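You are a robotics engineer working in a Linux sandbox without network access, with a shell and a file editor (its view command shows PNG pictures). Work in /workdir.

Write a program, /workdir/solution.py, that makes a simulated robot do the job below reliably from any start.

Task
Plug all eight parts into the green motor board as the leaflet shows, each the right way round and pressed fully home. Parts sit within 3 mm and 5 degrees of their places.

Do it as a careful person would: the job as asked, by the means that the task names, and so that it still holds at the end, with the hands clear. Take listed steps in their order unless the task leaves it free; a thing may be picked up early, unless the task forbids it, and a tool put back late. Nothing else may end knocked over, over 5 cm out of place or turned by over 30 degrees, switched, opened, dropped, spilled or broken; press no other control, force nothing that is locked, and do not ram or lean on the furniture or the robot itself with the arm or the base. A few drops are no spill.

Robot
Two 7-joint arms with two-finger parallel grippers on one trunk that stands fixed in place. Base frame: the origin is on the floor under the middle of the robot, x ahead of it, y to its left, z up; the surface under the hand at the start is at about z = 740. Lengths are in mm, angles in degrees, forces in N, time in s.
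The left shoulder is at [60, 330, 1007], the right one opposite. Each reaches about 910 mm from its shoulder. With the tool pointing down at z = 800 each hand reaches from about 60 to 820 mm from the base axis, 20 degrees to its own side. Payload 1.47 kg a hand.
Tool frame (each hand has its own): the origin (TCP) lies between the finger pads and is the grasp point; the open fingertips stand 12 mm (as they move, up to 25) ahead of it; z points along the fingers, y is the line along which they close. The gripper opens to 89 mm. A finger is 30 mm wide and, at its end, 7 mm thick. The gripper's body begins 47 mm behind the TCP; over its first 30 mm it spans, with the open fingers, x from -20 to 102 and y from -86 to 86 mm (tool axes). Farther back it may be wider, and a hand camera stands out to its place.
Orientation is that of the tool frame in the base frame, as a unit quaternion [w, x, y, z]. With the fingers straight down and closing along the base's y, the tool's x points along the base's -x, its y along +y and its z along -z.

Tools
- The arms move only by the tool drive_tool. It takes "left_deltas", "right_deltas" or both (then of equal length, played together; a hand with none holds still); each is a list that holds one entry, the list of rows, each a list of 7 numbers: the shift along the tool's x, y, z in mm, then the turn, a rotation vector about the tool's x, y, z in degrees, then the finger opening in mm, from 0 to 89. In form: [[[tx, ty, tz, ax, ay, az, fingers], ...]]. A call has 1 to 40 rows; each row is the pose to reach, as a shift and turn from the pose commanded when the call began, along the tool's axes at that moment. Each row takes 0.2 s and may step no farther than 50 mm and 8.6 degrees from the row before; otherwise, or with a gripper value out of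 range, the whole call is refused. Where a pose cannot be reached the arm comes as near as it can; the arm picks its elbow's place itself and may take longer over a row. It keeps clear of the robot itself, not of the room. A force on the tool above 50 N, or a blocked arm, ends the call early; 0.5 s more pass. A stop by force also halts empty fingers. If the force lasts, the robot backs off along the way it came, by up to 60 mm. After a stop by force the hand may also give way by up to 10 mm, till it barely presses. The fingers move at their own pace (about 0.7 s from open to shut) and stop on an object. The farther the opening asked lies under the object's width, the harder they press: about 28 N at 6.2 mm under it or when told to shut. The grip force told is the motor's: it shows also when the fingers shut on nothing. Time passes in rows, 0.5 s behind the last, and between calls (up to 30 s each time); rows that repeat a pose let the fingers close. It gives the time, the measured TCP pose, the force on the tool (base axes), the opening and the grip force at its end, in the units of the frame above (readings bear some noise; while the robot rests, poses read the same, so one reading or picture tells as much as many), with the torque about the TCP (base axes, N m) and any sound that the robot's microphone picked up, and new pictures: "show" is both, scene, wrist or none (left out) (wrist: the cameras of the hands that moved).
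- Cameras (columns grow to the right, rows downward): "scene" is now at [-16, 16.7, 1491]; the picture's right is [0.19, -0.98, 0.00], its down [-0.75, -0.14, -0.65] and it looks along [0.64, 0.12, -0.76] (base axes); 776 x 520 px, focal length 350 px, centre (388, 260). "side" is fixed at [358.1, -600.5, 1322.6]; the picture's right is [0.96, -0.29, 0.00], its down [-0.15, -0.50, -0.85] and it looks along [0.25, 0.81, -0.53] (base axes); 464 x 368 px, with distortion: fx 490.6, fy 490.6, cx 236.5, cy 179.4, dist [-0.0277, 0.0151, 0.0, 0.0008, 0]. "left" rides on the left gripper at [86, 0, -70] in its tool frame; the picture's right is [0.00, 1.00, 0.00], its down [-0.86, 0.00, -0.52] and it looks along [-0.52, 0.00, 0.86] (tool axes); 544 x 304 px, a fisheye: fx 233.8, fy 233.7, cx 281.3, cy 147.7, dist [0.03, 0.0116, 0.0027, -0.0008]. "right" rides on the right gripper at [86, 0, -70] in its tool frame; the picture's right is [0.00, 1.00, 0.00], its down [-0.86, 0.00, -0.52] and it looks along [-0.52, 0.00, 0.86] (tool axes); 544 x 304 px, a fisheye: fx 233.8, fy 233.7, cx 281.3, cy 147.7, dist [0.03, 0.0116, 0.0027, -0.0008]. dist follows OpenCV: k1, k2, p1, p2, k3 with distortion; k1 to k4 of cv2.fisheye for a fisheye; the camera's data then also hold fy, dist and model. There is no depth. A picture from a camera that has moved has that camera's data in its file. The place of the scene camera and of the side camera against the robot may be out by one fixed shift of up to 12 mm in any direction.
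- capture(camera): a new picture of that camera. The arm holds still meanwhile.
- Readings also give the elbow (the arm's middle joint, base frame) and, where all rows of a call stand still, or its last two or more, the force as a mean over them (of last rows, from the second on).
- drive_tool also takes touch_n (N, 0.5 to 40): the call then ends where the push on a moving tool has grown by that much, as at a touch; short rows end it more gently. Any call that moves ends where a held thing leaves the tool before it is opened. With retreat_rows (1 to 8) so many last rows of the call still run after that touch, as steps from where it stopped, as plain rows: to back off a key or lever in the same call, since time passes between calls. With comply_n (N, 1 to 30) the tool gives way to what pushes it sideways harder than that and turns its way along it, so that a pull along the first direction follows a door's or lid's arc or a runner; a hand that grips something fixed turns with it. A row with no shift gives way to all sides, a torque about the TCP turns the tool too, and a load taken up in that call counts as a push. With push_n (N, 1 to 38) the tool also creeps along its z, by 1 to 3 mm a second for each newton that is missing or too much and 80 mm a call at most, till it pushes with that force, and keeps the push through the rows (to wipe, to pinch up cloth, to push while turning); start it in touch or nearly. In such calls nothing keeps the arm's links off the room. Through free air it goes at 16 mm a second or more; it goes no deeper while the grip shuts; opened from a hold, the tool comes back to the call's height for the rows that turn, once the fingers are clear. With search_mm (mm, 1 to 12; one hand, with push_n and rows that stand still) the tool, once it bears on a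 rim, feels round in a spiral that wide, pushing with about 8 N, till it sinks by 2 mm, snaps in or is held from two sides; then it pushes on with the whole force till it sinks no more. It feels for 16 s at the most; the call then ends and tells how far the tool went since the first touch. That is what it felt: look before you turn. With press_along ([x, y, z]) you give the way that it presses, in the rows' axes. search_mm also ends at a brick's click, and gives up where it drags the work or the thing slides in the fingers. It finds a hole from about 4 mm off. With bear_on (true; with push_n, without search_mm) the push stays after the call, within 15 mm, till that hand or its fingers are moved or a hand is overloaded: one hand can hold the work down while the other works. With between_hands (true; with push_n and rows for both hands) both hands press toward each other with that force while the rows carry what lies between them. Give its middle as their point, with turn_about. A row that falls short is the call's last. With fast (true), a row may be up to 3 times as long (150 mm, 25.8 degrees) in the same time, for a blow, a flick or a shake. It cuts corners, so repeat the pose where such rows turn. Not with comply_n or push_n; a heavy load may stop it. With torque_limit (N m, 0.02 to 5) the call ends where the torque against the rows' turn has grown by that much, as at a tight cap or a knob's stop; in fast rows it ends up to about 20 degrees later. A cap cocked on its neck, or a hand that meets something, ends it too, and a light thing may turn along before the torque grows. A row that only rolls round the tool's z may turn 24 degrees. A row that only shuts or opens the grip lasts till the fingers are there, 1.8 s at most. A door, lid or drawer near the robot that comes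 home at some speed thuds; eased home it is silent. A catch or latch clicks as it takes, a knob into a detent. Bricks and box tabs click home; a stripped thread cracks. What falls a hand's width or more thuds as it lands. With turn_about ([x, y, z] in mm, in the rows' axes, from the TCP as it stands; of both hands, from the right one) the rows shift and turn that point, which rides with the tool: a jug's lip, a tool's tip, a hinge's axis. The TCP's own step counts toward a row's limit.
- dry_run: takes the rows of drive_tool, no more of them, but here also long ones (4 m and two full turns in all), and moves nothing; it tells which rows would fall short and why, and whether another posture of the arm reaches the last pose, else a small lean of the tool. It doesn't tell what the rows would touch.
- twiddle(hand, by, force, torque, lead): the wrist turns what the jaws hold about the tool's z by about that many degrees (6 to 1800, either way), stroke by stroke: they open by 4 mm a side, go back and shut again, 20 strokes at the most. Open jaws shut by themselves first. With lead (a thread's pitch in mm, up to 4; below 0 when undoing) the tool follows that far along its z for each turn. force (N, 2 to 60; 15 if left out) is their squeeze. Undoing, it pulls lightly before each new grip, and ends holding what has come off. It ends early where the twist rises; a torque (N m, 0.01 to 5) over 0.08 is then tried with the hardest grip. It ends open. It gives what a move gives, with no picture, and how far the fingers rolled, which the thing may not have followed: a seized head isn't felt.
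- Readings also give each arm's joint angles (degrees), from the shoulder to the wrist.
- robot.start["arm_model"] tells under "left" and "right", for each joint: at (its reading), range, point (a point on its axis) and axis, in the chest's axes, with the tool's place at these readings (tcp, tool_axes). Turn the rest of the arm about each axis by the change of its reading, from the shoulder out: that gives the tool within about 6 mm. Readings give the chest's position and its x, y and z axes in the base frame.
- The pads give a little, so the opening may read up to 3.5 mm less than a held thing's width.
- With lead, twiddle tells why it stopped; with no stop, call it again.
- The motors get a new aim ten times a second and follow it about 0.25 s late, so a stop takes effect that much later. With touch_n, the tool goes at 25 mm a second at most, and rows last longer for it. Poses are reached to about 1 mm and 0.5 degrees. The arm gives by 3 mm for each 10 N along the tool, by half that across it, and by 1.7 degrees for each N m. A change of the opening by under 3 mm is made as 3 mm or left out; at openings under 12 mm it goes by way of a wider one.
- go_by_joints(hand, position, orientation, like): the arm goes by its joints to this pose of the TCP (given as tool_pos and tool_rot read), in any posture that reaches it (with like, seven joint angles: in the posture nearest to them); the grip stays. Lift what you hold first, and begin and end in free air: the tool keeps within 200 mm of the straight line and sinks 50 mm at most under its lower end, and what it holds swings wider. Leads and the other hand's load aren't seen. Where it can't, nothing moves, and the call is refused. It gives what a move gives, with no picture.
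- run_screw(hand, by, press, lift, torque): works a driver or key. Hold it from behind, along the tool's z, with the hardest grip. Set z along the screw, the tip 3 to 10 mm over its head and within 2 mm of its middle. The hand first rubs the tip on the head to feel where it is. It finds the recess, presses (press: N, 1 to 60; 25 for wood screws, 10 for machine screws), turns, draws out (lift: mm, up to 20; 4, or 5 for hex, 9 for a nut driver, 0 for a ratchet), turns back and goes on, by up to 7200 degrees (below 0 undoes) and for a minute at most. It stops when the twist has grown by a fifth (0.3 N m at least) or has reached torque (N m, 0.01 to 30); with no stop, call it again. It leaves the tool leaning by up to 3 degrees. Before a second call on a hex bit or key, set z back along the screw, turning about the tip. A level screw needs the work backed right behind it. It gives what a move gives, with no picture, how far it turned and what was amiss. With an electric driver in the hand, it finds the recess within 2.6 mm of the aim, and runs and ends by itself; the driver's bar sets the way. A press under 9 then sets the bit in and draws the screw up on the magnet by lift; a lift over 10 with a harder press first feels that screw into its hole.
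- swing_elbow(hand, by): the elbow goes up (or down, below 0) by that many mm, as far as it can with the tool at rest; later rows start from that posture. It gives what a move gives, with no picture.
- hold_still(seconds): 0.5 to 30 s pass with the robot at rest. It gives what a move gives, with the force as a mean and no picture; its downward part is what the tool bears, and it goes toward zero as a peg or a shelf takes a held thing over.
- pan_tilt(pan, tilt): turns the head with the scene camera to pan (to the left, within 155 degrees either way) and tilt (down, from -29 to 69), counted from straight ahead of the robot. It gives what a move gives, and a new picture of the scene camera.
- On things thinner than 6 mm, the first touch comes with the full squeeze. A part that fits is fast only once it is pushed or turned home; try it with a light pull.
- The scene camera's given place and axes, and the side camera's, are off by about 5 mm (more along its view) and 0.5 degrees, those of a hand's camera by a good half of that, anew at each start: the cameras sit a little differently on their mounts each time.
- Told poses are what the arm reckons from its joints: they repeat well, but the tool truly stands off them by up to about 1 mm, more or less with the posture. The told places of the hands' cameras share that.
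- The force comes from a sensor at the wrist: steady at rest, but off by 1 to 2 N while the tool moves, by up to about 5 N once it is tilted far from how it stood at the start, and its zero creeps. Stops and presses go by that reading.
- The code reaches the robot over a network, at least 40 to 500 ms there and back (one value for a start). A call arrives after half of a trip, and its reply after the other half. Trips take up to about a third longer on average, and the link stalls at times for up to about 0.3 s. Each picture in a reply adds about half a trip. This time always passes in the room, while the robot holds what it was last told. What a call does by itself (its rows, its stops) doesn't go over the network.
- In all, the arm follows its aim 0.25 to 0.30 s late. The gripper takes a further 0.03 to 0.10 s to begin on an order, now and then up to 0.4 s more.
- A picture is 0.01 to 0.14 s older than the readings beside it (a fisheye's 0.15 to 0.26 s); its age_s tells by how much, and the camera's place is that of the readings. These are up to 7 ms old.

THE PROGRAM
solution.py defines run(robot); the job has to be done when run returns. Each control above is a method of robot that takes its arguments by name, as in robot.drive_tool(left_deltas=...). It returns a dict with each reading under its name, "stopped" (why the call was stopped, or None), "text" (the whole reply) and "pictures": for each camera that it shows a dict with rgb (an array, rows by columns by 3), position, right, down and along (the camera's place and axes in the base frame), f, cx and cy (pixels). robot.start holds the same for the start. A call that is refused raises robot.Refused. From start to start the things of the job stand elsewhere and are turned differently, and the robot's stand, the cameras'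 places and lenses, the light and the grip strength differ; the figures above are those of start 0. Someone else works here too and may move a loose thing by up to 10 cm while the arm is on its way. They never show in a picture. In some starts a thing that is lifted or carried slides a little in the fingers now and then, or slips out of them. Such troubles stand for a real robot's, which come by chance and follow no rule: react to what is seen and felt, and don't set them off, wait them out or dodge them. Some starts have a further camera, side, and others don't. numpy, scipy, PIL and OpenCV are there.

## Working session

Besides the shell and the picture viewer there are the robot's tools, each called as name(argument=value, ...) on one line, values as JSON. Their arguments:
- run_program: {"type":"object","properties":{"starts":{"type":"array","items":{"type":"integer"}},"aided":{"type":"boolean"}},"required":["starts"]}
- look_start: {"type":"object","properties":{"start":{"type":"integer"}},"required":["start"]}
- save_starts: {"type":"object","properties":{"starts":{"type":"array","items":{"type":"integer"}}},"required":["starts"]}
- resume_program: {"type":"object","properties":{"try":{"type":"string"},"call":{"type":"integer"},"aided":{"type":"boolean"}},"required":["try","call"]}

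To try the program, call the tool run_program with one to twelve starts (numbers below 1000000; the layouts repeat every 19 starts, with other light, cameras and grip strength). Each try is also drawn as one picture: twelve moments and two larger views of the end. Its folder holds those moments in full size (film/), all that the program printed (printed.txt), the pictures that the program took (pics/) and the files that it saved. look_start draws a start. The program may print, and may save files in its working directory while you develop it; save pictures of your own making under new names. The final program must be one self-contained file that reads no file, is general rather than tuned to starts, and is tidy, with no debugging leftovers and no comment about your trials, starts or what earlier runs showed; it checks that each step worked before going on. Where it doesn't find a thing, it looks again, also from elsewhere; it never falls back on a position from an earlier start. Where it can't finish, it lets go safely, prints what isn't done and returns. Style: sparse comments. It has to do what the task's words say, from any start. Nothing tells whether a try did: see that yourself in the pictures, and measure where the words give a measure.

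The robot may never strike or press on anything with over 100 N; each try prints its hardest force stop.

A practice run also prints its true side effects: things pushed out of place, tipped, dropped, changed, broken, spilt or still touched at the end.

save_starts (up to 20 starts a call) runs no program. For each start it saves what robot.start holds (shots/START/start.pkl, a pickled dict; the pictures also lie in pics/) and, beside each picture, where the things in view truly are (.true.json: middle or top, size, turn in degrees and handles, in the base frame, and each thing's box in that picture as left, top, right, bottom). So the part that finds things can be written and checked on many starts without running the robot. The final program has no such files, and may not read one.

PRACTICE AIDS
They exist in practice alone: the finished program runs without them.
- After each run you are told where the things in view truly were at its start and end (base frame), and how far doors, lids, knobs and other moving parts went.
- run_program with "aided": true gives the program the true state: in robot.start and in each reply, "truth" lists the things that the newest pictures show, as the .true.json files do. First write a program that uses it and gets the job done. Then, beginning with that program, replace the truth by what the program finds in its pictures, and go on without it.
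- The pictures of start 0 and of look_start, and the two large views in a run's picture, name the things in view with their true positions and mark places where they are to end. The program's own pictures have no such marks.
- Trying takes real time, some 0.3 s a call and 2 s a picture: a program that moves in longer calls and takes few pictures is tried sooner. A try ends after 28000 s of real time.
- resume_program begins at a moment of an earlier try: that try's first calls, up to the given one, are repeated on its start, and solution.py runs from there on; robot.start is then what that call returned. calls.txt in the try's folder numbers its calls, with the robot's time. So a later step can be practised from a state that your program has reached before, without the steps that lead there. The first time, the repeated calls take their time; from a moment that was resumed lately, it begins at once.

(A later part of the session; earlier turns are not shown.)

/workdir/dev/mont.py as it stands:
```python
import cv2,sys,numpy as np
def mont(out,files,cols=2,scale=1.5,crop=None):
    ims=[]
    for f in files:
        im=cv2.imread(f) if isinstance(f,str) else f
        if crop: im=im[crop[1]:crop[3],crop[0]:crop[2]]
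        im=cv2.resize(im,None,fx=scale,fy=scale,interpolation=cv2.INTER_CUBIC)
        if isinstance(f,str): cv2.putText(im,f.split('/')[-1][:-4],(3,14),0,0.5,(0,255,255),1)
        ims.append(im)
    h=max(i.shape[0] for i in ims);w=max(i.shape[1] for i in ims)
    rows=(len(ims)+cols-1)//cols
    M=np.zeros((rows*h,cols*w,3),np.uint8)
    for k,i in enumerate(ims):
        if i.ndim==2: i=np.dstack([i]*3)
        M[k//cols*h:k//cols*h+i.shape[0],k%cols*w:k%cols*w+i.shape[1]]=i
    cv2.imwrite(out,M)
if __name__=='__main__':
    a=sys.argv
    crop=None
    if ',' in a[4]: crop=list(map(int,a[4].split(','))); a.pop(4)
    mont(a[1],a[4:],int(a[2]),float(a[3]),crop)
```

```bash
cd /workdir; cat src/20_view.py src/30_track.py src/32_calibrate.py src/35_search.py
```

```text
# ---------------------------------------------------------------- pictures

CAMERA = pose((86, 0, -70), [[0, -.8562, -.5166], [1, 0, 0], [0, -.5166, .8562]])


class Camera:
    """A hand camera's correction: mount shift and turn, focal scale (%), centre shift."""
    USUAL = np.array([0, 0, 0, 0, -.1, 0, .2, -.7, -.2])
    SPREAD = np.array([4, 4, 6, .1, .1, .15, .05, .2, .2])

    def __init__(self, error=USUAL):
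        self.white = np.array([1.02, 1.03, .95])
        self.correct(error)

    def correct(self, error):
        self.error, self.mount = error, CAMERA @ step(error[:6])


# hue range, then saturation range, with the table's colour taken as grey
COLOURS = {'red': (-7, 10, .52, 1), 'orange': (11, 32, .47, 1), 'yellow': (36, 62, .5, 1),
           'green': (95, 131, .28, .62), 'board': (131, 165, .28, 1), 'blue': (205, 242, .22, 1),
           'purple': (250, 328, .1, 1), 'foam': (-26, 20, .24, .54), 'wood': (15, 50, .24, .7),
           'grey': (0, 360, 0, .2)}


class View:
    """A hand camera's picture, with the tool's pose and opening when it was taken."""

    def __init__(self, picture, tool, opening, camera):
        self.data, self.tool, self.opening, self.camera = picture, tool, opening, camera
        self.rgb = np.ascontiguousarray(picture['rgb'])
        self.soft = cv2.GaussianBlur(self.rgb.astype(np.float32), (0, 0), .6)
        self.far = self.eye[2, 3] > TABLE + 215

    @property
    def eye(self):
        return self.tool @ self.camera.mount

    def masks(self):
        hue, sat, value = cv2.split(cv2.cvtColor((self.soft / self.camera.white).astype(np.float32), cv2.COLOR_RGB2HSV))
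        value /= np.median(value[(sat < .15) & (value > 50)])
        masks = {name: ((hue - a) % 360 <= b - a) & (sat >= s0) & (sat <= s1) & (value > .2)
                 for name, (a, b, s0, s1) in COLOURS.items()}
        masks['black'] = (value < .62) & (sat < .35) & ~masks['board'] & ~masks['green'] | (value < .22)
        masks['grey'] &= (value > .3) & ~masks['purple']
        masks['foam'] &= ((value > .4) | (sat > .35)) & ~masks['orange']
        masks['black'] &= ~masks['foam'] & ~(masks['purple'] & (sat > .2))
        detail = norm(self.soft - cv2.GaussianBlur(self.soft, (0, 0), 1.6)) / norm(self.soft + 20)
        gold = self.soft[..., 1] / self.camera.white[1] > 1.08 * self.soft[..., 2] / self.camera.white[2]
        halo = cv2.dilate(np.uint8(masks['orange']), np.ones((3, 3))) > 0
        masks['pin'] = gold & (cv2.blur(detail, (3, 3)) > .015) & (hue < 65) & ~halo
        return masks

    def clear(self):
        """Where the picture shows more than the gripper and the lens's rim."""
        rows, columns = np.indices(self.rgb.shape[:2])
        blind = np.uint8(~self.shows(np.dstack([columns, rows]), 1))
        self.paint(blind, fingers(self.opening), self.tool, 1)
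        blind[round(self.pixels(apply(self.tool, (17, 0, tip_reach(self.opening) - 36)))[1]):] = 1
        return cv2.dilate(blind, np.ones((5, 5))) == 0

    def bearings(self):
        return self.rays(np.dstack(np.indices(self.rgb.shape[:2])[::-1]))

    def on_level(self, z):
        """Where each pixel's ray meets that level."""
        eye = self.eye[:3, 3]
        return eye + self.bearings * ((z - eye[2]) / np.minimum(self.bearings[..., 2:], -1e-3))

    def paint(self, canvas, prisms, T, ink, corner=(0, 0)):
        """Draws the prisms from far to near; ink may be a dict by colour."""
        back = inv(self.eye) @ T
        eye = inv(back)[:3, 3]
        for p in sorted(prisms, key=lambda p: -abs((p.z0 + p.z1) / 2 - eye[2])):
            uv = self.project(apply(back, p.corners)) - corner
            cv2.fillConvexPoly(canvas, cv2.convexHull(np.int32(uv * 16 + .5)),
                               ink[p.colour] if isinstance(ink, dict) else ink, cv2.LINE_8, 4)

    def lens(self, error=None):
        e, d = self.camera.error if error is None else error, self.data
        return np.array([d['f'], d['fy']]) * (1 + e[6] / 100), np.array([d['cx'], d['cy']]) + e[7:9]

    def bend(self, t):
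        k, s = self.data['dist'], t * t
        return t * (1 + s * (k[0] + s * (k[1] + s * (k[2] + s * k[3]))))

    def project(self, p, error=None):
        """Pixels of points given in the camera's frame."""
        f, centre = self.lens(error)
        r = np.hypot(p[..., 0], p[..., 1]) + 1e-9
        return centre + f * p[..., :2] * (self.bend(np.arctan2(r, p[..., 2])) / r)[..., None]

    def pixels(self, points):
        return self.project(apply(inv(self.eye), points))

    def rays(self, pixels):
        f, centre = self.lens()
        m = (np.asarray(pixels, float) - centre) / f
        t = r = norm(m)
        for _ in range(6):
            t = t - (self.bend(t) - r) / 1.1
        d = np.concatenate([unit(m) * np.sin(t)[..., None], np.cos(t)[..., None]], -1)
        return d @ self.eye[:3, :3].T

    def shows(self, uv, border=5):
        h, w = self.rgb.shape[:2]
        return ((uv[..., 1] > border) & (uv[..., 1] < h - 1 - border) & (uv[..., 0] < w - 1 - border)
                & (norm(uv - self.lens()[1]) < 262 - border))


def sample(image, uv, how=cv2.INTER_LINEAR):
    uv = uv.astype(np.float32)
    return cv2.remap(image, uv[..., 0], uv[..., 1], how, borderMode=cv2.BORDER_REPLICATE)


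def find_marks(view, T, at, along, span, lines=False):
    """Searches across modelled edges (or bright lines) of a thing at T in the camera's frame.

    Gives the points found, their pixels, the normals there and their contrast.
    """
    uv = view.project(apply(T, at))
    tangent = unit(view.project(apply(T, at + .2 * along)) - uv)
    normal = np.c_[-tangent[:, 1], tangent[:, 0]]
    if not len(at):
        return at, uv, normal, np.zeros(0)
    reach = 7 if lines else 2
    s = np.arange(-round(span * 3) - reach - 1, round(span * 3) + reach + 2) / 3
    grid = uv[:, None] + normal[:, None] * s[:, None]
    profile = sum(sample(view.soft, grid + tangent[:, None] * k, cv2.INTER_CUBIC) for k in (-1, 0, 1)) / 3
    before, here, after = profile[:, :-2 * reach], profile[:, reach:-reach], profile[:, 2 * reach:]
    if lines:
        response = (here - (before + after) / 2)[..., ::2].mean(2)
        strength = np.minimum(here - before, here - after)[..., ::2].mean(2)
        strength = np.where(strength > .55 * response, strength, 0)
    else:
        response = strength = norm(after - before)
    s = s[reach + 1:-reach - 1]
    left, mid, right = response[:, :-2], response[:, 1:-1], response[:, 2:]
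    peaks = np.where((mid >= left) & (mid > right), strength[:, 1:-1], 0)
    j = (np.maximum(peaks, 0) ** .5 * np.exp(-(s / span) ** 2)).argmax(1)
    i = np.arange(len(j))
    offset = s[j] + np.clip((left - right)[i, j] / np.minimum((left - 2 * mid + right)[i, j], -1e-6), -1, 1) / 6
    return at, uv + normal * offset[:, None], normal, peaks[i, j] * view.shows(uv)


def settle(x, spread, misses, scale, start=None, noise=.3):
    """One robust Gauss-Newton step; x is held toward start by spread."""
    r = misses(x)
    J = np.stack([(misses(x + 1e-3 * e) - r) * 1e3 for e in np.eye(len(x))], 1)
    prior, pull = np.diag(np.asarray(spread, float) ** -2), x - (0 if start is None else start)
    d = np.zeros(len(x))
    for _ in range(6):
        w = 1 / (1 + ((r + J @ d) / scale) ** 2) ** 2 / noise ** 2
        H = J.T @ (J * w[:, None]) + prior
        d = -np.linalg.solve(H, J.T @ (w * r) + prior @ pull)
    return x + d


def miss(view, T, marks, error=None):
    at, uv, normal = marks[:3]
    return ((view.project(apply(T, at), error) - uv) * normal).sum(1)


def strong(marks, least):
    return tuple(m[marks[3] > least] for m in marks)



# ---------------------------------------------------------------- fitting models to pictures

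LINE_AT, LINE_ALONG = printed_lines()


def edge_marks(shape, view, T, span, others=(), margin=.6):
    i, width = shape.outline(apply(inv(T), view.eye[:3, 3]))
    i = i[width * view.data['f'] > 3.5]
    i = i[in_sight(view, apply(T, shape.at[i]), others, margin)]
    return find_marks(view, inv(view.eye) @ T, shape.at[i], shape.along[i], span)


def line_marks(view, T, span, others):
    i = in_sight(view, apply(T, LINE_AT), others)
    return find_marks(view, inv(view.eye) @ T, LINE_AT[i], LINE_ALONG[i], span, lines=True)


class Fit:
    """A pose refined on marks(view, pose, span); it may move by spread in the given frame."""

    def __init__(self, marks, views, T, frame, spread, spans, least=8):
        x, rest = np.zeros(6), inv(frame) @ T
        eyes = [inv(v.eye) @ frame for v in views]

        def misses(x):
            moved = step(x) @ rest
            return np.concatenate([miss(v, e @ moved, m) for v, e, m in zip(views, eyes, good)])

        for span in spans:
            found = [marks(v, frame @ step(x) @ rest, span) for v in views]
            good = [strong(m, least) for m in found]
            x = settle(x, spread, misses, span * .6)
        self.pose, self.moved = frame @ step(x) @ rest, x
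        self.count, self.sought = int((np.abs(misses(x)) < .8).sum()), sum(len(m[0]) for m in found)
        self.support = self.count / max(1, self.sought)


def fit_part(kind, views, T, spread, others=(), axes=None, spans=(5, 3, 2, 1.5), margin=.6):
    return Fit(lambda v, T, span: edge_marks(kind.shape, v, T, span, others, margin),
               views, T, pose(apply(T, kind.middle), axes), spread, spans)


def finger_edges(opening):
    t, w, rows = tip_reach(opening), opening / 2, []
    for k in (-1, 1):
        rows += [(15.85, k * (w + 6.95), t - s, *Z) for s in np.arange(3, 14, 1.5)]
        rows += [(15.85, k * (w + s), t - 2.54, *Y) for s in (3.4, 4, 4.6, 5.2)]
        rows += [(s, k * (w + .2), t - 1.22, *X) for s in range(-12, 11, 3)]
        rows += [(-14.43, k * (w + .2), t - s, *Z) for s in range(5, 30, 3)]
    return np.hsplit(np.array(rows), 2)


def calibrate(camera, views):
    """Finds the camera's place from the fingers' outlines over the bare table; gives the share that fits."""
    def misses(x):
        return np.concatenate([miss(v, inv(CAMERA @ step(x[:6])), m, x) for v, m in zip(views, good)])

    table = np.median(views[0].rgb[60:200, 200:360].reshape(-1, 3), 0)
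    camera.white = table / table.mean()
    camera.correct(Camera.USUAL)
    for span in (12, 8, 5, 3, 2, 1.5):
        found = [find_marks(v, inv(camera.mount), *finger_edges(v.opening), span) for v in views]
        good = [strong(m, 15) for m in found]
        camera.correct(settle(camera.error, Camera.SPREAD, misses, span / 2, Camera.USUAL))
    return (np.abs(misses(camera.error)) < .8).sum() / sum(len(m[0]) for m in found)


# ---------------------------------------------------------------- finding things

REGION = box(510, 90, 860, 940, 0, 1000)


def find_slabs(view, slabs):
    """The likeliest poses of a slab that lies on a wider one, but for a half turn."""
    cell, yaws, scores, foot = 3., range(0, 180, 2), 0, TABLE - slabs[0].z0
    grid = np.dstack(np.meshgrid(*(np.arange(a, b, cell) for a, b in zip(REGION.lo[:2], REGION.hi[:2])), [foot]))
    patch = np.dstack([*(np.indices((91, 91))[::-1] - 45) * cell, np.zeros((91, 91))])
    wide, top = (np.float32([(np.abs(apply(turn(Z, -a), patch)) < (s.hi - s.lo) / 2).all(-1) for a in yaws])
                 for s in slabs)
    for slab, shapes in zip(slabs, (wide - top, top)):
        uv = view.pixels(grid + slab.z1 * Z)
        votes = sample(np.float32(view.masks[slab.colour] & view.clear), uv) * view.shows(uv)
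        shares = np.array([cv2.filter2D(votes, -1, s / s.sum(), borderType=cv2.BORDER_CONSTANT) for s in shapes])
        scores = scores + np.log(np.abs(shares) + .02)
    for _ in range(3):
        k, i, j = np.unravel_index(scores.argmax(), scores.shape)
        if scores[k, i, j] > -3.5:
            yield pose(grid[i, j]) @ turn(Z, yaws[k])
        scores[:, norm(grid - grid[i, j]) < 100] = -np.inf


class Thing:
    def __init__(self, kind, T, trust=1.):
        self.kind, self.pose, self.trust = kind, T, trust

    @property
    def middle(self):
        return apply(self.pose, self.kind.middle)

    @property
    def solid(self):
        return self.kind.prisms, self.pose

    @property
    def lowest(self):
        return apply(self.pose, self.kind.cloud)[:, 2].min()

    def distance(self, point):
        return min(p.outside(apply(inv(self.pose), point)) for p in self.kind.prisms)


class Evidence:
    """For each pixel and colour, how much it speaks for a thing that the scene doesn't account for."""
    PAD = 130

    def __init__(self, view, slabs, solids):
        self.view, self.ink = view, {name: i for i, name in enumerate(view.masks, 1)}
        self.known, self.layers = np.zeros_like(view.clear), {}
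        labels = np.full(view.clear.shape, self.ink['grey'], np.uint8)
        for slab, T in slabs:
            for z in (slab.z0, slab.z1):
                p = apply(inv(T), view.on_level(T[2, 3] + z))[..., :2]
                labels[((p > slab.lo[:2]) & (p < slab.hi[:2])).all(-1)] = self.ink[slab.colour]
        self.expect(labels)
        self.account(solids)

    def expect(self, labels):
        for name, i in self.ink.items():
            self.known |= (cv2.dilate(np.uint8(labels == i), np.ones((3, 3))) > 0) & self.view.masks[name]
        self.layers = {}

    def account(self, solids):
        labels = np.zeros(self.known.shape, np.uint8)
        for prisms, T in sorted(solids, key=lambda s: s[1][2, 3]):
            self.view.paint(labels, [p for p in prisms if not p.thin], T, self.ink)
        self.expect(labels)

    def gains(self, kind):
        if kind not in self.layers:
            masks, clear = self.view.masks, self.view.clear
            layers = [np.where(masks[kind.colours[0]], .6, .9 * masks[c] - .3) if c == 'pin' else
                      1.3 * masks[c] - .3 - self.known for c in kind.colours]
            layers = np.float32(np.dstack(layers + [0 * clear] * (4 - len(layers))) * clear[..., None])
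            self.layers[kind] = cv2.copyMakeBorder(layers, *[self.PAD] * 4, cv2.BORDER_CONSTANT)
        return self.layers[kind]

    def match(self, kind, T, reach=0):
        """Gain and area (in mm2) of a thing at T, shifted in the picture by reach at most, and its bearing."""
        view, middle = self.view, apply(T, kind.middle)
        uv, scale = view.pixels(middle), norm(middle - view.eye[:3, 3]) / view.data['f']
        half, reach = int(kind.radius / scale * 1.3) + 2, int(reach / scale)
        if not view.shows(uv, -10) or half + reach > self.PAD - 12:
            return 0., 0., view.rays(uv)
        corner = np.int32(uv) - half
        drawn = np.zeros((2 * half, 2 * half, 4), np.float32)
        view.paint(drawn, kind.prisms, T, dict(zip(kind.colours, np.eye(4).tolist())), corner)
        (a, b), (c, d) = corner + self.PAD - reach, corner + self.PAD + 2 * half + reach
        window = self.gains(kind)[b:d, a:c]
        if reach:
            _, gain, _, at = cv2.minMaxLoc(cv2.matchTemplate(window, drawn, cv2.TM_CCORR))
            return gain * scale ** 2, 0., view.rays(uv + at - reach)
        return np.vdot(window, drawn) * scale ** 2, drawn[window != 0].sum() * scale ** 2, view.rays(uv)

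    def blobs(self, kind, region=REGION, z=TABLE + 20):
        """Points on the level z where the kind's own colour shows unaccounted for, in patches of about its size."""
        view = self.view
        points = view.on_level(z)
        mask = view.masks[kind.colours[0]] & ~self.known & view.clear
        mask = np.float32(cv2.morphologyEx(np.uint8(mask), cv2.MORPH_OPEN, np.ones((2, 2))))
        size = kind.radius * .45 * view.data['f'] / (view.eye[2, 3] - z) / 1.2
        weight = cv2.GaussianBlur(mask, (0, 0), size) - cv2.GaussianBlur(mask, (0, 0), 4 * size)
        weight[region.outside(points) > 0] = 0
        found = []
        while len(found) < 12 and weight.max() > .07:
            at = np.unravel_index(weight.argmax(), weight.shape)
            found.append(points[at])
            weight[norm(points - points[at]) < kind.radius * 1.5 + 4] = 0
        return found


def likeness(kind, evidence, T):
    """The summed gain, and its share of the most that it could be."""
    gain, area = np.sum([e.match(kind, T)[:2] for e in evidence], 0)
    return gain, gain / max(area, 60)


def recognise(kind, evidence, seed, level, others):
    """The likeliest thing of this kind near seed; level(point) gives the height of what it may lie on."""
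    def refined(T, tilt):
        fit = fit_part(kind, [e.view for e in evidence], T, (4, 4, 4, tilt, tilt, 10), others, spans=(6, 4, 3, 2, 1.5))
        gain, share = likeness(kind, evidence, fit.pose)
        thing = Thing(kind, fit.pose, share * (.5 + fit.support))
        likely = np.interp(thing.lowest - level(thing.middle), (-7, -3, 3, 7), (.5, 1, 1, .9))
        even = np.ptp([level(p) for p in apply(fit.pose, kind.prisms[0].corners[::1 + 4 * (kind is KNOB)])]) < 1
        return gain * (.5 + fit.support) * likely * (1.2 if tilt < 1 and even else 1), thing

    tried = []
    for rest in kind.rests:
        guesses = []
        for yaw in range(0, (1, 360, 180)[kind.order] if abs(rest[2, 2]) > .99 else 360, 15):
            T = shift(*seed[:2], level(seed)) @ turn(Z, yaw) @ rest
            A, b, total = np.diag([1e-3, 1e-3, .02]), np.zeros(3), 0
            for e in evidence:
                gain, _, ray = e.match(kind, T, max(9, kind.radius / 2))
                across = (np.eye(3) - np.outer(ray, ray)) * (gain > 0)
                A, b, total = A + across, b + across @ (e.view.eye[:3, 3] - apply(T, kind.middle)), total + gain
            T = pose(np.linalg.solve(A, b)) @ T
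            guesses.append((total + likeness(kind, evidence, T)[0], T))
        peaks = [g for i, g in enumerate(guesses) if g[0] >= max(guesses[i - 1][0], guesses[(i + 1) % len(guesses)][0])]
        tried += sorted(peaks, key=first, reverse=True)[:3]
    results = [refined(T, tilt) for total, T in sorted(tried, key=first, reverse=True)[:8] if total > 100
               for tilt in (.1, 10)]
    if results and len(evidence) > 1:
        best = max(results, key=first)[1]
        results += [refined(best.pose @ pose(kind.middle) @ turn(axis, degrees) @ pose(-kind.middle), tilt)
                    for axis in (X, Y, Z) for degrees in (-90, -9, 9, 90, 180)
                    for tilt in (10, .1)[:1 + (abs(degrees) > 45)]]
    return max(results, key=first, default=(0, None))[1]
```

```bash
cd /workdir; cat src/40_scene.py src/45_reach.py src/50_arm.py src/55_grips.py
```

```text
# ---------------------------------------------------------------- the scene

class Ground:
    """Flat slabs with fittings on them; its frame lies on the top slab."""

    def __init__(self, slabs, fittings):
        self.slabs, self.fittings, self.pose = slabs, fittings, None
        self.shape = Shape(slabs, 3)

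    def covers(self, point, margin=0.):
        return self.slabs[0].outside(np.r_[apply(inv(self.pose), point)[:2], self.slabs[0].z1]) <= margin

    def marks(self, view, T, span, others):
        return edge_marks(self.shape, view, T, span, [(self.fittings, T), *others])

    def fit(self, views, T, others, spans):
        spread = (4, 4, .1, .02, .02, 2) if views[0].far else (4, 4, 2, .3, .3, 2)
        return Fit(functools.partial(self.marks, others=others), views, T, T, spread, spans, 6)

    def accept(self, fits):
        fit = max((f for f in fits if f.support > .3 and f.count > 35), key=lambda f: f.count, default=None)
        if fit:
            self.pose = fit.pose
        return bool(fit)

    def find(self, *views, others=()):
        """Searches pictures for it; from far off, it is taken to be near its last place and heading."""
        top, fits = self.slabs[-1], []
        for view in views:
            for guess, yaw in itertools.product(find_slabs(view, self.slabs), self.TURNS):
                T = guess @ turn(Z, yaw) @ shift(*-(top.lo + top.hi)[:2] / 2)
                if not view.far or self.pose is None or close(T, self.pose, 200, 180 / len(self.TURNS)):
                    fits.append(self.fit([view], T, others, (7, 7, 5, 3, 2, 1.5)))
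        return self.accept(fits)

    def follow(self, views, others=()):
        """Tells whether the views show it at or near its place; None if they hardly show that place."""
        fit = self.fit(views, self.pose, others, (6, 4, 3, 2, 1.5))
        return None if fit.sought < 80 else self.accept([fit])


class Tray(Ground):
    NAME, TURNS = 'tray', (0, 90, 180, 270)

    def __init__(self):
        super().__init__([box(0, 0, 170, 190, -12, -4, 'wood'), box(0, 7.5, 160, 165, -4, 0, 'foam')],
                         [box(0, 5, 8.5, 22.5, 0, 6)])


class Board(Ground):
    NAME, TURNS = 'board', (0, 180)

    def __init__(self):
        super().__init__([box(0, 0, 190, 130, -17.6, -11.6), box(0, 0, 169.9, 109.9, -1.6, 0, 'board')], [])
        self.fill([])

    def fill(self, sockets):
        self.filled = sockets
        self.fittings = [p for s in SOCKETS for p in s.fittings] + [p for s in sockets for p in s.part]

    def marks(self, view, T, span, others):
        if view.far and self.filled:
            return super().marks(view, T, span, others)
        lines = line_marks(view, T, span, [(self.fittings, T), *others])
        return lines if span < 2.5 else tuple(map(np.concatenate, zip(lines, super().marks(view, T, span, others))))


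class Relief:
    """The heights round a point, grown by ever wider margins (sideways, upward)."""
    CELL, SIZE = .5, 440
    MARGINS, MERITS = ((.8, .5), (2, .5), (3.5, .5), (3.5, 2.5)), (-np.inf, -1, -.4, -.08, 0)

    def __init__(self, solids, centre, bias=0.):
        self.corner = centre[:2] - self.CELL * self.SIZE / 2
        heights = np.full((self.SIZE, self.SIZE), TABLE, np.float32)
        for c in sorted((apply(T, p.corners) for prisms, T in solids for p in prisms), key=lambda c: c[:, 2].max()):
            cv2.fillConvexPoly(heights, cv2.convexHull(np.int32((c[:, :2] - self.corner) / self.CELL + .5)),
                               float(c[:, 2].max()))
        self.heights = np.array([
            cv2.dilate(heights, cv2.getStructuringElement(cv2.MORPH_ELLIPSE, (2 * round(side / self.CELL) + 1,) * 2))
            + up + bias for side, up in self.MARGINS])

    def room(self, tools, opening):
        """Merits for the room that the fingers have at tool poses that are turned alike."""
        points = finger_cloud(round(opening)) @ tools[0, :3, :3].T
        points = points[points[:, 2] + tools[:, 2, 3].min() < self.heights.max()] + tools[:, None, :3, 3]
        i, j = np.moveaxis(np.clip((points[..., :2] - self.corner) / self.CELL + .5, 0, self.SIZE - 1).astype(int), 2, 0)
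        return np.take(self.MERITS, (self.heights[:, j, i] < points[..., 2]).all(2).sum(0))


@functools.cache
def finger_cloud(opening):
    return cloud(fingers(opening, 0), 4)


class Scene:
    """What is known of the board, the tray, the leaflet and the loose parts."""

    def __init__(self):
        self.board, self.tray = self.grounds = Board(), Tray()
        self.leaflet, self.loose, self.hint, self.snapped = np.inf, [], None, False

    def slabs(self):
        return [(s, g.pose) for g in self.grounds for s in g.slabs]

    def solids(self, but=None):
        return [(g.fittings, g.pose) for g in self.grounds] + [t.solid for t in self.loose if t is not but]

    def level(self, point):
        return max([TABLE] + [T[2, 3] + s.z1 for s, T in self.slabs()
                              if s.outside(np.r_[apply(inv(T), point)[:2], s.z1 - .1]) < 0])

    def relief(self, centre, but=None, bias=0.):
        return Relief([([s], T) for s, T in self.slabs()] + self.solids(but), centre, bias)

    def around(self, thing):
        """The relief round a part, counted from its underside where it rests on a slab or the table."""
        bias = thing.lowest - self.level(thing.middle)
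        return self.relief(thing.middle, thing, bias if bias < 3.5 else 0)

    def evidence(self, views):
        return [Evidence(v, self.slabs(), self.solids()) for v in views]

    def find_leaflet(self, views):
        """Finds how far ahead the leaflet's foot is, from its pictures of the board."""
        points = np.concatenate([v.on_level(TABLE + 20)[cv2.erode(np.uint8(
            (v.masks['board'] | v.masks['green']) & v.clear), np.ones((4, 4))) > 0] for v in views])
        ahead = max(g.pose[0, 3] for g in self.grounds) + 100
        points = points[(norm(points - self.board.pose[:3, 3]) > 125) & (points[:, 0] > ahead)]
        self.leaflet = np.percentile(points[:, 0], .5) if len(points) > 200 else ahead + 50

    def clear(self, points, margin=20):
        """Whether the points keep off the leaflet, which leans back."""
        return (points[:, 0] - .5 * np.clip(points[:, 2] - TABLE - 20, 0, 250)).max() < self.leaflet - margin

    def update(self, views, centre, wanted):
        """Makes out the loose parts round centre; those of the wanted kind always anew."""
        region = drum(*centre[:2], 70, 0, 1000)
        before, self.loose = self.loose, []
        evidence = self.evidence(views)
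        self.loose = [t for t in before if region.outside(t.middle) > 0
                      or t.kind is not wanted and likeness(t.kind, evidence, t.pose)[1] > .25]
        for e in evidence:
            e.account([t.solid for t in self.loose])
        for kind in dict.fromkeys(s.kind for s in SOCKETS if s not in self.board.filled):
            seeds = np.reshape([b for e in evidence for b in e.blobs(kind, region)], (-1, 3))
            while len(seeds):
                group = norm(seeds - seeds[0]) < max(14, kind.radius)
                seed, seeds = seeds[group].mean(0), seeds[~group]
                if all(t.distance(seed) > 2 for t in self.loose):
                    thing = recognise(kind, evidence, seed, self.level, self.solids())
                    if thing and thing.trust > .3 and all(t.distance(thing.middle) > 1 for t in self.loose):
                        self.loose.append(thing)
                        for e in evidence:
                            e.account([thing.solid])

    def forget(self, kind, point, within=30):
        self.loose = [t for t in self.loose if t.kind is not kind or norm((t.middle - point)[:2]) > within]

    def parts(self, kind):
        return [t for t in self.loose if t.kind is kind]

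    def closest(self, kind, point, within):
        things = [t for t in self.parts(kind) if norm((t.middle - point)[:2]) < within]
        return min(things, key=lambda t: norm(t.middle - point), default=None)

    def misfit(self, socket, views):
        """How the part in a socket stands off its home (shift and turn); None if there is no part."""
        kind, home, filled = socket.kind, self.board.pose @ socket.pose, self.board.filled
        self.forget(kind, home[:3, 3])
        self.board.fill([s for s in filled if s is not socket])
        evidence, others = self.evidence(views), self.solids()
        self.board.fill(filled)
        results = []
        for high in (0, kind.travel / 2, kind.travel):
            fit = fit_part(kind, views, raised(home, high), (1.5, 1.5, 3, 3, 3, 2), others)
            gain, share = likeness(kind, evidence, fit.pose)
            results.append((gain * (1 + fit.support), share * (.5 + fit.support), fit.pose))
        _, trust, T = max(results, key=lambda r: r[0])
        T = pose(-kind.middle) @ inv(home) @ T @ pose(kind.middle)
        note('misfit', kind.name, unstep(T), trust)
        return unstep(T) * (1, 1, 1, 1, 1, kind.order > 0) if trust > .2 else None

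    def free_spots(self):
        """Bare places on the table in front of the work, which both hands reach."""
        spots = [np.array([x, y, TABLE]) for x in (420, 380, 340) for y in range(-120, 121, 40)]
        return [p for p in spots if all(norm((t.middle - p)[:2]) > 75 for t in self.loose)
                and not any(g.covers(p, 65) for g in self.grounds)]


# ---------------------------------------------------------------- the arms

CRUISE = TABLE + 58


class Chain:
    """An arm's kinematics."""
    EASY = np.array([0., 25, 0, 115, 0, 50, 0])

    def __init__(self, start, side):
        model = start['arm_model'][side]
        chest = pose(start['chest position'], np.transpose(start['chest axes']))
        self.at, (self.lo, self.hi) = np.array(model['at']), np.transpose(model['range'])
        self.points, self.axes = apply(chest, model['point']), unit(model['axis'] @ chest[:3, :3].T)
        self.tool = chest @ pose(model['tcp'], Rotation.from_matrix(np.transpose(model['tool_axes'])).as_matrix())
        self.shoulder = self.points[0]

    def forward(self, q):
        """The tool's pose, and each joint's point and axis."""
        T, points, axes = np.eye(4), [], []
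        for p, a, d in zip(self.points, self.axes, q - self.at):
            points.append(apply(T, p))
            axes.append(T[:3, :3] @ a)
            R = cv2.Rodrigues(np.radians(d) * a)[0]
            T = T @ pose(p - R @ p, R)
        return T @ self.tool, np.array(points), np.array(axes)

    def solve(self, goal):
        """Joint angles with the elbow up and well inside their ranges, or None."""
        wrist = apply(goal, (0, 0, -247)) - self.shoulder
        if norm(wrist) > 730:
            return None
        for roll in (0,) if goal[2, 2] < -.85 else (0, 35, -35):
            q = self.EASY.copy()
            q[0], q[2] = heading(wrist) * self.axes[0, 2], roll
            T, _, axes = self.forward(q)
            q[6] = np.clip(unstep(goal @ inv(T))[3:] @ axes[6], -150, 150)
            if self.converge(q, goal):
                return q
        return None

    def converge(self, q, goal):
        ease = np.array([1, 1, .15, 1, .7, 1, 1])
        for _ in range(25):
            T, points, axes = self.forward(q)
            error = np.r_[(goal[:3, 3] - T[:3, 3]) / 4, unstep(goal @ inv(T))[3:]]
            if norm(error) < .2:
                return ((q > self.lo + (12, 12, 12, 38, 12, 12, 20)).all() and (q < self.hi - 20).all()
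                        and points[3:, 2].min() > TABLE + 90)
            J = np.c_[np.cross(axes, T[:3, 3] - points) * np.pi / 720, axes].T * ease
            d = ease * (J.T @ np.linalg.solve(J @ J.T + .003 * np.eye(6), error))
            q += d * min(1, 25 / np.abs(d).max())
        return False


def to_station(T):
    """Position, swing away from straight down (a rotation vector's x and y), and spin."""
    swing = unit(np.cross(-Z, T[:3, 2])) * angle(-Z, T[:3, 2])
    return np.r_[T[:3, 3], swing[:2], heading((step([0, 0, 0, *-swing]) @ T)[:, 0])]


def from_station(s):
    return step([*s[:5], 0]) @ aim((0, 0, 0), s[5])


class Arm:
    """An arm with its hand camera; held is the part between its fingers, posed in the tool's frame."""

    def __init__(self, robot, side, scene):
        self.robot, self.side, self.scene = robot, side, scene
        self.sign = 1 if side == 'left' else -1
        self.camera, self.chain = Camera(), Chain(robot.start, side)
        self.home = aim((370, self.sign * 470, 940), 0)
        self.grip, self.held, self.width = 89., None, 0.
        self.read(robot.start)
        self.tare = self.force

    def read(self, reply):
        w, x, y, z = reply[self.side + '_tool_rot']
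        self.tool = pose(reply[self.side + '_tool_pos'], Rotation.from_quat([x, y, z, w]).as_matrix())
        self.force = np.array(reply[self.side + '_wrist_force'])
        self.opening = reply[self.side + '_gripper_width']
        self.joints = np.array(reply[self.side + '_joint angles'])
        self.reply = reply
        self.scene.snapped |= 'snap' in str(reply.get('heard'))
        if self.held and self.opening < max(self.width - 4, 2):
            kind, self.held = self.held.kind, None
            self.scene.hint = self.tool[:3, 3].copy()
            raise Trouble(f'the {kind.name} slipped out')

    def distance(self, point):
        return norm((point - self.chain.shoulder)[:2])

    def outward(self, point):
        return heading(point - self.chain.shoulder)

    def reaches(self, T):
        hand = apply(T, HAND_CLOUD)
        return hand[:, 2].min() > CRUISE - 4 and self.scene.clear(hand) and self.chain.solve(T) is not None

    def follow(self, path, grip=None, pace=25., rest=0, **how):
        """Goes through the poses at pace mm a row; tells whether it got there without a stop."""
        self.grip = self.grip if grip is None else float(np.clip(grip, 0, 89))
        poses = []
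        for A, B in zip([self.tool, *path], path):
            far, turned = gap(A, B)
            n = int(max(far / pace, turned / 7.5)) + 1
            poses += [blend(A, B, (k + 1) / n) for k in range(n)]
        poses += poses[-1:] * rest
        while poses:
            rows = list(itertools.takewhile(lambda d: norm(d[3:]) < 170,
                                            (unstep(inv(self.tool) @ T) for T in poses[:40])))
            poses = poses[len(rows):]
            self.read(self.robot.drive_tool(
                **{self.side + '_deltas': [[[*map(float, d), self.grip] for d in rows]]}, **how))
            if self.reply['stopped'] or poses and not close(poses[0], self.tool, pace + 9, 8.5):
                return False
        return close(path[-1], self.tool, 3.5, 2.5)

    def move(self, goal, **how):
        if not self.follow([goal], **how) and (self.reply['stopped'] or not self.follow([goal], **how)):
            raise Trouble(f'the {self.side} hand was held up')

    def feel(self, goal, pace=2.):
        """Goes from free air toward goal until it touches something; gives how far it stayed short."""
        self.tare = self.force
        self.follow([goal], pace=pace, touch_n=3.)
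        return gap(self.tool, goal)[0] if self.reply['stopped'] else None

    def bear(self, newtons, floor=-np.inf):
        """Brings the downward push to newtons in small steps, with little force to the sides.

        Ends early once the tool is lower than floor, or when something snaps in.
        """
        inward = unit((self.chain.shoulder - self.tool[:3, 3]) * (1, 1, 0))
        for _ in range(30):
            force = self.force - self.tare
            if abs(newtons - force[2]) < 1.3 or self.tool[2, 3] < floor:
                break
            down = np.clip(1.2 * (newtons - force[2]), -8, 4)
            self.follow([pose((.28 * inward - Z) * down + .4 * force * (1, 1, 0)) @ self.tool], pace=1.5)
            note('  bear', down, self.tool[:3, 3], self.force - self.tare)
            if self.reply['stopped'] or 'snap' in str(self.reply.get('heard')):
                break

    def unload(self):
        if (self.force - self.tare)[2] > 3:
            self.bear(1)

    def open(self, opening):
        self.held = None
        self.follow([self.tool], grip=opening, rest=2)

    def look(self):
        self.follow([self.tool], rest=1, show='wrist')
        return View(self.reply['pictures'][self.side], self.tool, self.opening, self.camera)

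    def jump(self, goal):
        x, y, z, w = Rotation.from_matrix(goal[:3, :3]).as_quat()
        like = self.chain.solve(goal)
        self.read(self.robot.go_by_joints(hand=self.side, position=goal[:3, 3].tolist(), orientation=[w, x, y, z],
                                          **({} if like is None else {'like': like.tolist()})))

    def lifted(self, T):
        """T, raised so far that the hand and its load pass over everything."""
        points = [p.corners for p in fingers(self.opening) + fingers(self.width if self.held else self.grip) + HAND]
        if self.held:
            points.append(apply(self.held.pose, self.held.kind.cloud))
        return raised(T, max(0, CRUISE - apply(T, np.concatenate(points))[:, 2].min()))

    def route(self, goal):
        """A low way to goal that keeps off the leaflet and turns the wrist the way its range allows."""
        target = self.chain.solve(goal)
        if target is None:
            raise Trouble(f'a pose is out of the {self.side} hand\'s reach')
        spins = [to_station(self.chain.forward(q)[0])[5] for q in np.linspace(self.joints, target, 16)]
        a, b = to_station(self.tool), to_station(goal)
        b[5] += 360 * round((a[5] + wrap(np.diff(spins)).sum() - b[5]) / 360)
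        aside = np.r_[450, (a[1:3] + b[1:3]) / 2]
        for stations in ([a, b], [a, np.r_[aside, a[3:]], np.r_[aside, b[3:]], b]):
            path = []
            for s, t in zip(stations, stations[1:]):
                n = int(max(norm(t[:3] - s[:3]) / 29, norm(t[3:] - s[3:]) / 7)) + 1
                path += [self.lifted(from_station(u)) for u in np.linspace(s, t, n + 1)[1:]]
            if all(self.scene.clear(apply(T, HAND_CLOUD), 8) for T in path):
                break
        return path

    def travel(self, goal, grip=None):
        """Goes up, across, and to goal or as near over it as is safe."""
        if self.lifted(self.tool)[2, 3] > self.tool[2, 3] + 2:
            self.move(self.lifted(self.tool), pace=12)
        self.grip = self.grip if grip is None else grip
        path = self.route(goal)
        if not self.follow(path, pace=35) and (gap(self.tool, path[-1])[0] > 15 or not self.follow(path[-1:])):
            self.move(raised(self.tool, max(0, TABLE + 160 - self.tool[2, 3])))
            self.jump(raised(goal, max(0, TABLE + 160 - goal[2, 3])))
            self.move(path[-1])

    def park(self):
        if gap(self.tool, self.home)[0] > 10:
            self.travel(self.home)
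            if np.abs(self.joints - self.chain.solve(self.home)).max() > 20:
                self.jump(self.home)

    def watch(self, point, azimuth, lean=0., distance=145.):
        """A picture of point, with the camera turned by azimuth from the outward way; None if out of reach."""
        outward = self.outward(point)
        T = aim((0, 0, 0), outward + azimuth, lean)
        T = pose(point - apply(T @ CAMERA, (0, 0, distance))) @ T
        for back in (0, 20, 40, 65, 90):
            goal = self.lifted(pose(turn(Z, outward)[:3, 0] * -back) @ T)
            if self.reaches(goal):
                self.travel(goal, None if self.held else 89)
                return self.look()
        return None

    def views(self, point, distance=145.):
        """Pictures of point from three sides, beginning with the side where the camera is."""
        way = -1 if wrap(heading(self.tool[:, 0]) - self.outward(point)) > 0 else 1
        views = []
        for azimuth, lean in ((-75, 0), (0, 20), (75, 0), (125, 0), (-125, 0)):
            if len(views) < 3:
                views += filter(None, [self.watch(point, way * azimuth, lean, distance)])
        return views


# ---------------------------------------------------------------- choosing grips

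SLACK = 6.


class Grips:
    """The ways to hold a kind, as tool poses in its frame; those of a family are turned alike."""

    def __init__(self, kind):
        self.kind, self.families, rows = kind, [], []
        for (handle, axis, merit), side, roll in itertools.product(kind.handles, (1, -1), range(0, 360, 10)):
            ahead = turn(axis, roll)[:3, :3] @ (-Z if axis[2] == 0 else X)
            frame = pose((handle.lo + handle.hi) / 2, np.c_[np.cross(side * axis, ahead), side * axis, ahead])
            family = list(self.family(handle, frame, merit))
            if family:
                self.families.append(np.arange(len(family)) + len(rows))
                rows += family
        self.poses, self.width, self.merit, self.backed, off_centre, low, high = map(np.array, zip(*rows))
        lean = np.degrees(np.arccos(np.clip(-self.poses[:, 2, 2], -1, 1)))
        self.seating = np.where((lean < 25) & (off_centre < 5.5), .3 * self.backed - .035 * lean - .03 * off_centre, -np.inf)
        self.lower = (lean > 85) & (high < kind.split - 1)
        self.upper = (lean < 25) & (low > kind.split + 1)

    def family(self, handle, frame, merit):
        kind, back = self.kind, inv(frame)
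        face, body, middle = apply(back, cloud([handle], 1)), apply(back, kind.cloud), apply(back, kind.middle)
        width = np.ptp(face[:, 1])
        face = face[face[:, 1] > width / 2 - .01][:, ::2]
        wider = body[np.abs(body[:, 1]) > width / 2 + .7][:, ::2]
        for x, z in itertools.product(np.arange(-21, 22, 1.5), face[:, 1].min() + np.arange(2, 13, 1)):
            pad = face[(np.abs(face[:, 0] - x) < 14.3) & (face[:, 1] < z - .9)]
            if len(pad) < 6 or ((np.abs(wider[:, 0] - x) < 16.5) & (wider[:, 1] < z + 1.3)).any():
                continue
            centre = pad.mean(0)
            overhang = np.clip(abs(centre[0] - x) - 11, 0, None)
            score = (min(norm(pad.std(0)) / 4.6, 1) + np.interp(z - pad[:, 1].min(), (0, 7, 11), (0, 1, 1.05)) + merit
                     - .1 * overhang - .015 * (abs(x - middle[0]) + norm(centre - middle[::2])))
            tips = apply(frame, [(x - 15, 0, z), (x + 15, 0, z)])[:, 2]
            under = wider[(np.abs(wider[:, 0] - x) < 13) & (wider[:, 1] < z + 2.4)]
            yield (frame @ shift(x, 0, z - tip_reach(width)), width, score, len(under) > 0,
                   norm(apply(frame, (centre[0], 0, centre[1]))[:2]), tips.min(), tips.max())

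    def options(self, arm, T, relief, among=True, steepest=36):
        """For each grip of a part at T: its merit there (-inf if it can't be had), and the tool's pose."""
        merit, best = np.full(len(self.poses), -np.inf), np.zeros_like(self.poses)
        among = np.broadcast_to(among, merit.shape)
        for spin, rows in itertools.product(self.kind.spins, self.families):
            rows = rows[among[rows]]
            tools = T @ spin @ self.poses[rows]
            if not len(rows) or angle(tools[0, :3, 2], -Z) > steepest:
                continue
            room = relief.room(tools, self.width[rows[0]] + SLACK)
            tool = tools[np.argmax(room + self.merit[rows])]
            if np.isfinite(room).any() and arm.reaches(tool) and arm.reaches(tool @ shift(z=-40)):
                twist = abs(wrap(heading(tool[:, 0]) - arm.outward(tool[:3, 3])))
                room -= .008 * angle(tool[:3, 2], -Z) + .004 * max(twist - 100, 0) + .0005 * twist
                better = room > merit[rows]
                merit[rows[better]], best[rows[better]] = room[better], tools[better]
        return merit, best

    def leaders(self, merit, count):
        """The best grip of each of the best families."""
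        best = [rows[merit[rows].argmax()] for rows in self.families]
        return sorted((i for i in best if np.isfinite(merit[i])), key=lambda i: -merit[i])[:count]

    def clash(self, giver, taker):
        """Whether two hands with these grips would meet, also while the taker looks from either side."""
        back = inv(self.poses[giver]) @ self.poses[taker]
        digits = finger_cloud(round(self.width[taker] + SLACK))
        for offset in (np.eye(4), *TAKER_VIEWS):
            for points, margin in ((digits, 1), (HAND_CLOUD, 10)):
                points = apply(back @ offset, points)
                if (any(p.outside(points).min() < margin for p in fingers(self.width[giver] + SLACK))
                        or any(p.outside(points).min() < 10 for p in HAND)):
                    return True
        return False


grips = functools.cache(Grips)
TAKER_VIEWS = shift(0, -40, -40), shift(0, 40, -40), shift(0, 0, -25)
ATTITUDES = np.array([from_station([0, 0, 0, *(tilt * turn(Z, way)[:2, 0]), spin])
                      for tilt in range(0, 91, 15) for way in range(0, 360, 20 if tilt else 360)
                      for spin in range(0, 360, 20)])


def meeting(giver, taker, give, take):
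    """A pose for a part in the air where two arms can have these grips on it, or None."""
    parts = ATTITUDES @ inv(take)
    strain = 0
    for arm, tools in ((giver, parts @ give), (taker, parts @ take)):
        strain += np.arccos(tools[:, :3, 2] @ unit(np.array([.45, -.5 * arm.sign, -.74]))) ** 2
        strain += .3 * np.clip(-tools[:, 2, 0], 0, 1) ** 2 - .1 * tools[:, 0, 0]
    for high, i in itertools.product((70, 110, 160), np.argsort(strain)[:40]):
        T = pose((430, 40 * giver.sign, TABLE + high), parts[i, :3, :3])
        needed = [(giver, T @ give), (taker, T @ take), (giver, T @ give @ shift(z=-70)),
                  (taker, T @ take @ shift(z=-170)), *((taker, T @ take @ v) for v in TAKER_VIEWS[:2])]
        if all(arm.reaches(tool) for arm, tool in needed):
            return T
    return None
```

```bash
cd /workdir; cat dev/debug.py; cat dev/lib.py; for r in 7 9 10 11; do echo "=== $r"; cat runs/021_start$r/printed.txt | head -60; done
```

```text
import pickle, time, traceback
np.set_printoptions(precision=1, suppress=True, linewidth=200)
_LOG, _job, _notes = [], [], open('notes.txt', 'w')
_print = print
def _fmt(a):
    if isinstance(a, (float, np.floating)): return '%.2f' % a
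    if isinstance(a, (tuple, list)): return '(' + ' '.join(map(_fmt, a)) + ')'
    return str(a)
def note(*args):
    _notes.write('%3d %3d ' % (_calls[0], len(_LOG)) + ' '.join(map(_fmt, args)) + '\n'); _notes.flush()
def print(*args):
    note('>>>', *args)
    if 'is home' not in str(args[0]) and not (args[0] in ('seat', 'press') and args[2]): _print(*args)
_calls = [0]
_read = Arm.read
def read(self, reply):
    if reply is not self.robot.start: _calls[0] += 1
    if reply.get('stopped') and 'as much as was asked' not in reply['stopped']: note('STOP', reply['stopped'][:160])
    for line in reply['text'].split('\n'):
        if 'sound' in line or 'heard' in line: note('SOUND', line[:150])
    _read(self, reply)
Arm.read = read
_look = Arm.look
def look(self):
    v = _look(self)
    sc = self.scene
    _LOG.append(dict(side=self.side, data=v.data, tool=v.tool, opening=v.opening, truth=self.reply.get('truth'), call=_calls[0],
                     held=self.held and (self.held.kind.name, self.held.pose.copy()), board=sc.board.pose, tray=sc.tray.pose,
                     filled=[SOCKETS.index(s) for s in sc.board.filled], loose=[(t.kind.name, t.pose) for t in sc.loose]))
    if self.held and self.reply.get('truth'):
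        k = self.held.kind; c = apply(v.tool @ self.held.pose, (0, 0, max(p.z1 for p in k.prisms) / 2))
        t = [t for t in self.reply['truth'] if t['name'] == k.name]
        if t:
            t = min(t, key=lambda t: norm(c - t['centre']))
            note('    true-in-hand', v.tool[:3, :3].T @ (t['centre'] - c), 'tilt', t['tilt'], round(angle((v.tool @ self.held.pose)[:3, 2], Z)))
    return v
Arm.look = look
_moves = open('moves.txt', 'w')
_follow = Arm.follow
def follow(self, path, *a, **k):
    before = self.tool
    try: return _follow(self, path, *a, **k)
    finally:
        _moves.write('%3d %s %s want %s off %s F %s q %s open %.1f | %s\n' % (
            _calls[0], self.side[0], {x: y for x, y in k.items() if x != 'press_along'}, unstep(inv(before) @ path[-1]), unstep(inv(path[-1]) @ self.tool),
            self.force, self.joints.round().astype(int), self.opening, ' '.join(self.reply['text'].split('clock')[0].split())[:300])); _moves.flush()
Arm.follow = follow
_jump = Arm.jump
def jump(self, goal):
    note('jump', self.side, goal[:3, 3], self.joints.round()); _jump(self, goal)
Arm.jump = jump
_init = Job.__init__
def init(self, robot): _init(self, robot); _job.append(self)
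Job.__init__ = init
_run = run
def run(robot):
    t0 = time.process_time()
    try: _run(robot)
    except Exception: _print(traceback.format_exc()[-900:]); note(traceback.format_exc())
    j = _job[0]
    _print('filled', len(j.board.filled), 'calls', _calls[0], 'pics', len(_LOG), 'cpu', round(time.process_time() - t0))
    for e in _LOG: e['data'] = dict(e['data'], rgb=cv2.imencode('.webp', np.ascontiguousarray(e['data']['rgb']), [cv2.IMWRITE_WEBP_QUALITY, 101])[1])
    pickle.dump(dict(log=_LOG, cams={a.side: (a.camera.error, a.camera.white) for a in j.arms},
                     leaflet=j.scene.leaflet), open('log.pkl', 'wb'))
import glob,pickle,sys,os
sys.path.insert(0,'/workdir/dev')
for _f in sorted(glob.glob('/workdir/src/*.py')):
    exec(compile(open(_f).read(),_f,'exec'))
from mont import mont
os.chdir('/workdir')
np.set_printoptions(precision=2,suppress=True,linewidth=170)
def crop(view,c,half=(60,48),k=4,gamma=.7):
    c=np.round(c).astype(int)
    im=cv2.copyMakeBorder(view.rgb[...,::-1],200,200,200,200,0)[c[1]+200-half[1]:c[1]+200+half[1],c[0]+200-half[0]:c[0]+200+half[0]]
    im=cv2.resize((255*(im/255.)**gamma).astype(np.uint8),None,fx=k,fy=k,interpolation=cv2.INTER_CUBIC)
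    def dots(uv,col):
        for u in (uv-c+half+.5)*k-.5: cv2.circle(im,(int(u[0]*16),int(u[1]*16)),16,col,-1,cv2.LINE_AA,4)
    return im,dots
def load12(s):
    log=pickle.load(open(f'/workdir/runs/012_start{s}/log.pkl','rb')); out=[]; cams={}
    for side in ('left','right'):
        cams[side]=Camera()
        sup=calibrate(cams[side],[View(e[2],e[3],e[4],cams[side]) for e in log if e[0]==side and e[1]=='fingers'])
        cams[side].sup=sup
    for e in log:
        v=View(e[2],e[3],e[4],cams[e[0]]); v.tag,v.side,v.truth=e[1],e[0],e[5]; out.append(v)
    return out,cams
KIND={k.name:k for k in KINDS}
def load(run):
    d=pickle.load(open(f'/workdir/runs/{run}/log.pkl','rb')); cams={}
    for s,(e,w) in d['cams'].items(): cams[s]=Camera(e); cams[s].white=w
    class L(dict):
        def __missing__(self,n):
            e=d['log'][n-1]
            v=View(dict(e['data'],rgb=cv2.imdecode(e['data']['rgb'],1)),e['tool'],e['opening'],cams[e['side']])
            v.e=e; v.truth=e['truth']; v.side=e['side']; self[n]=v; return v
    l=L(); l.n=len(d['log']); l.cams=cams; l.leaflet=d['leaflet']; l.log=d['log']
    return l
def scene_of(l,n):
    e=l[n].e; sc=Scene(); sc.board.pose,sc.tray.pose=e['board'],e['tray']; sc.board.fill([SOCKETS[i] for i in e['filled']])
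    sc.loose=[Thing(KIND[k],T) for k,T in e['loose']]
    sc.leaflet=l.leaflet if np.ndim(l.leaflet)==0 else l.leaflet[:,0].min()
    return sc
def truth(v,name): return [(t['centre'],t.get('turn'),t.get('tilt')) for t in v.truth or [] if t['name']==name]
=== 7
seat processor module False 25
seat relay False 27
seat relay False 26
seat relay False 28
All eight parts are home.
filled 8 calls 471 pics 105 cpu 108
=== 9
Trying again: the left hand was held up.
Trying again: the left hand was held up.
seat relay False 25
seat speed knob False 17
All eight parts are home.
filled 8 calls 424 pics 95 cpu 128
=== 10
seat relay False 27
Trying again: the terminal plug slipped out.
seat speed knob False 17
All eight parts are home.
filled 8 calls 513 pics 130 cpu 157
=== 11
Trying again: a pose is out of the left hand's reach.
Trying again: a pose is out of the left hand's reach.
Trying again: a pose is out of the left hand's reach.
All eight parts are home.
filled 8 calls 443 pics 112 cpu 137
```

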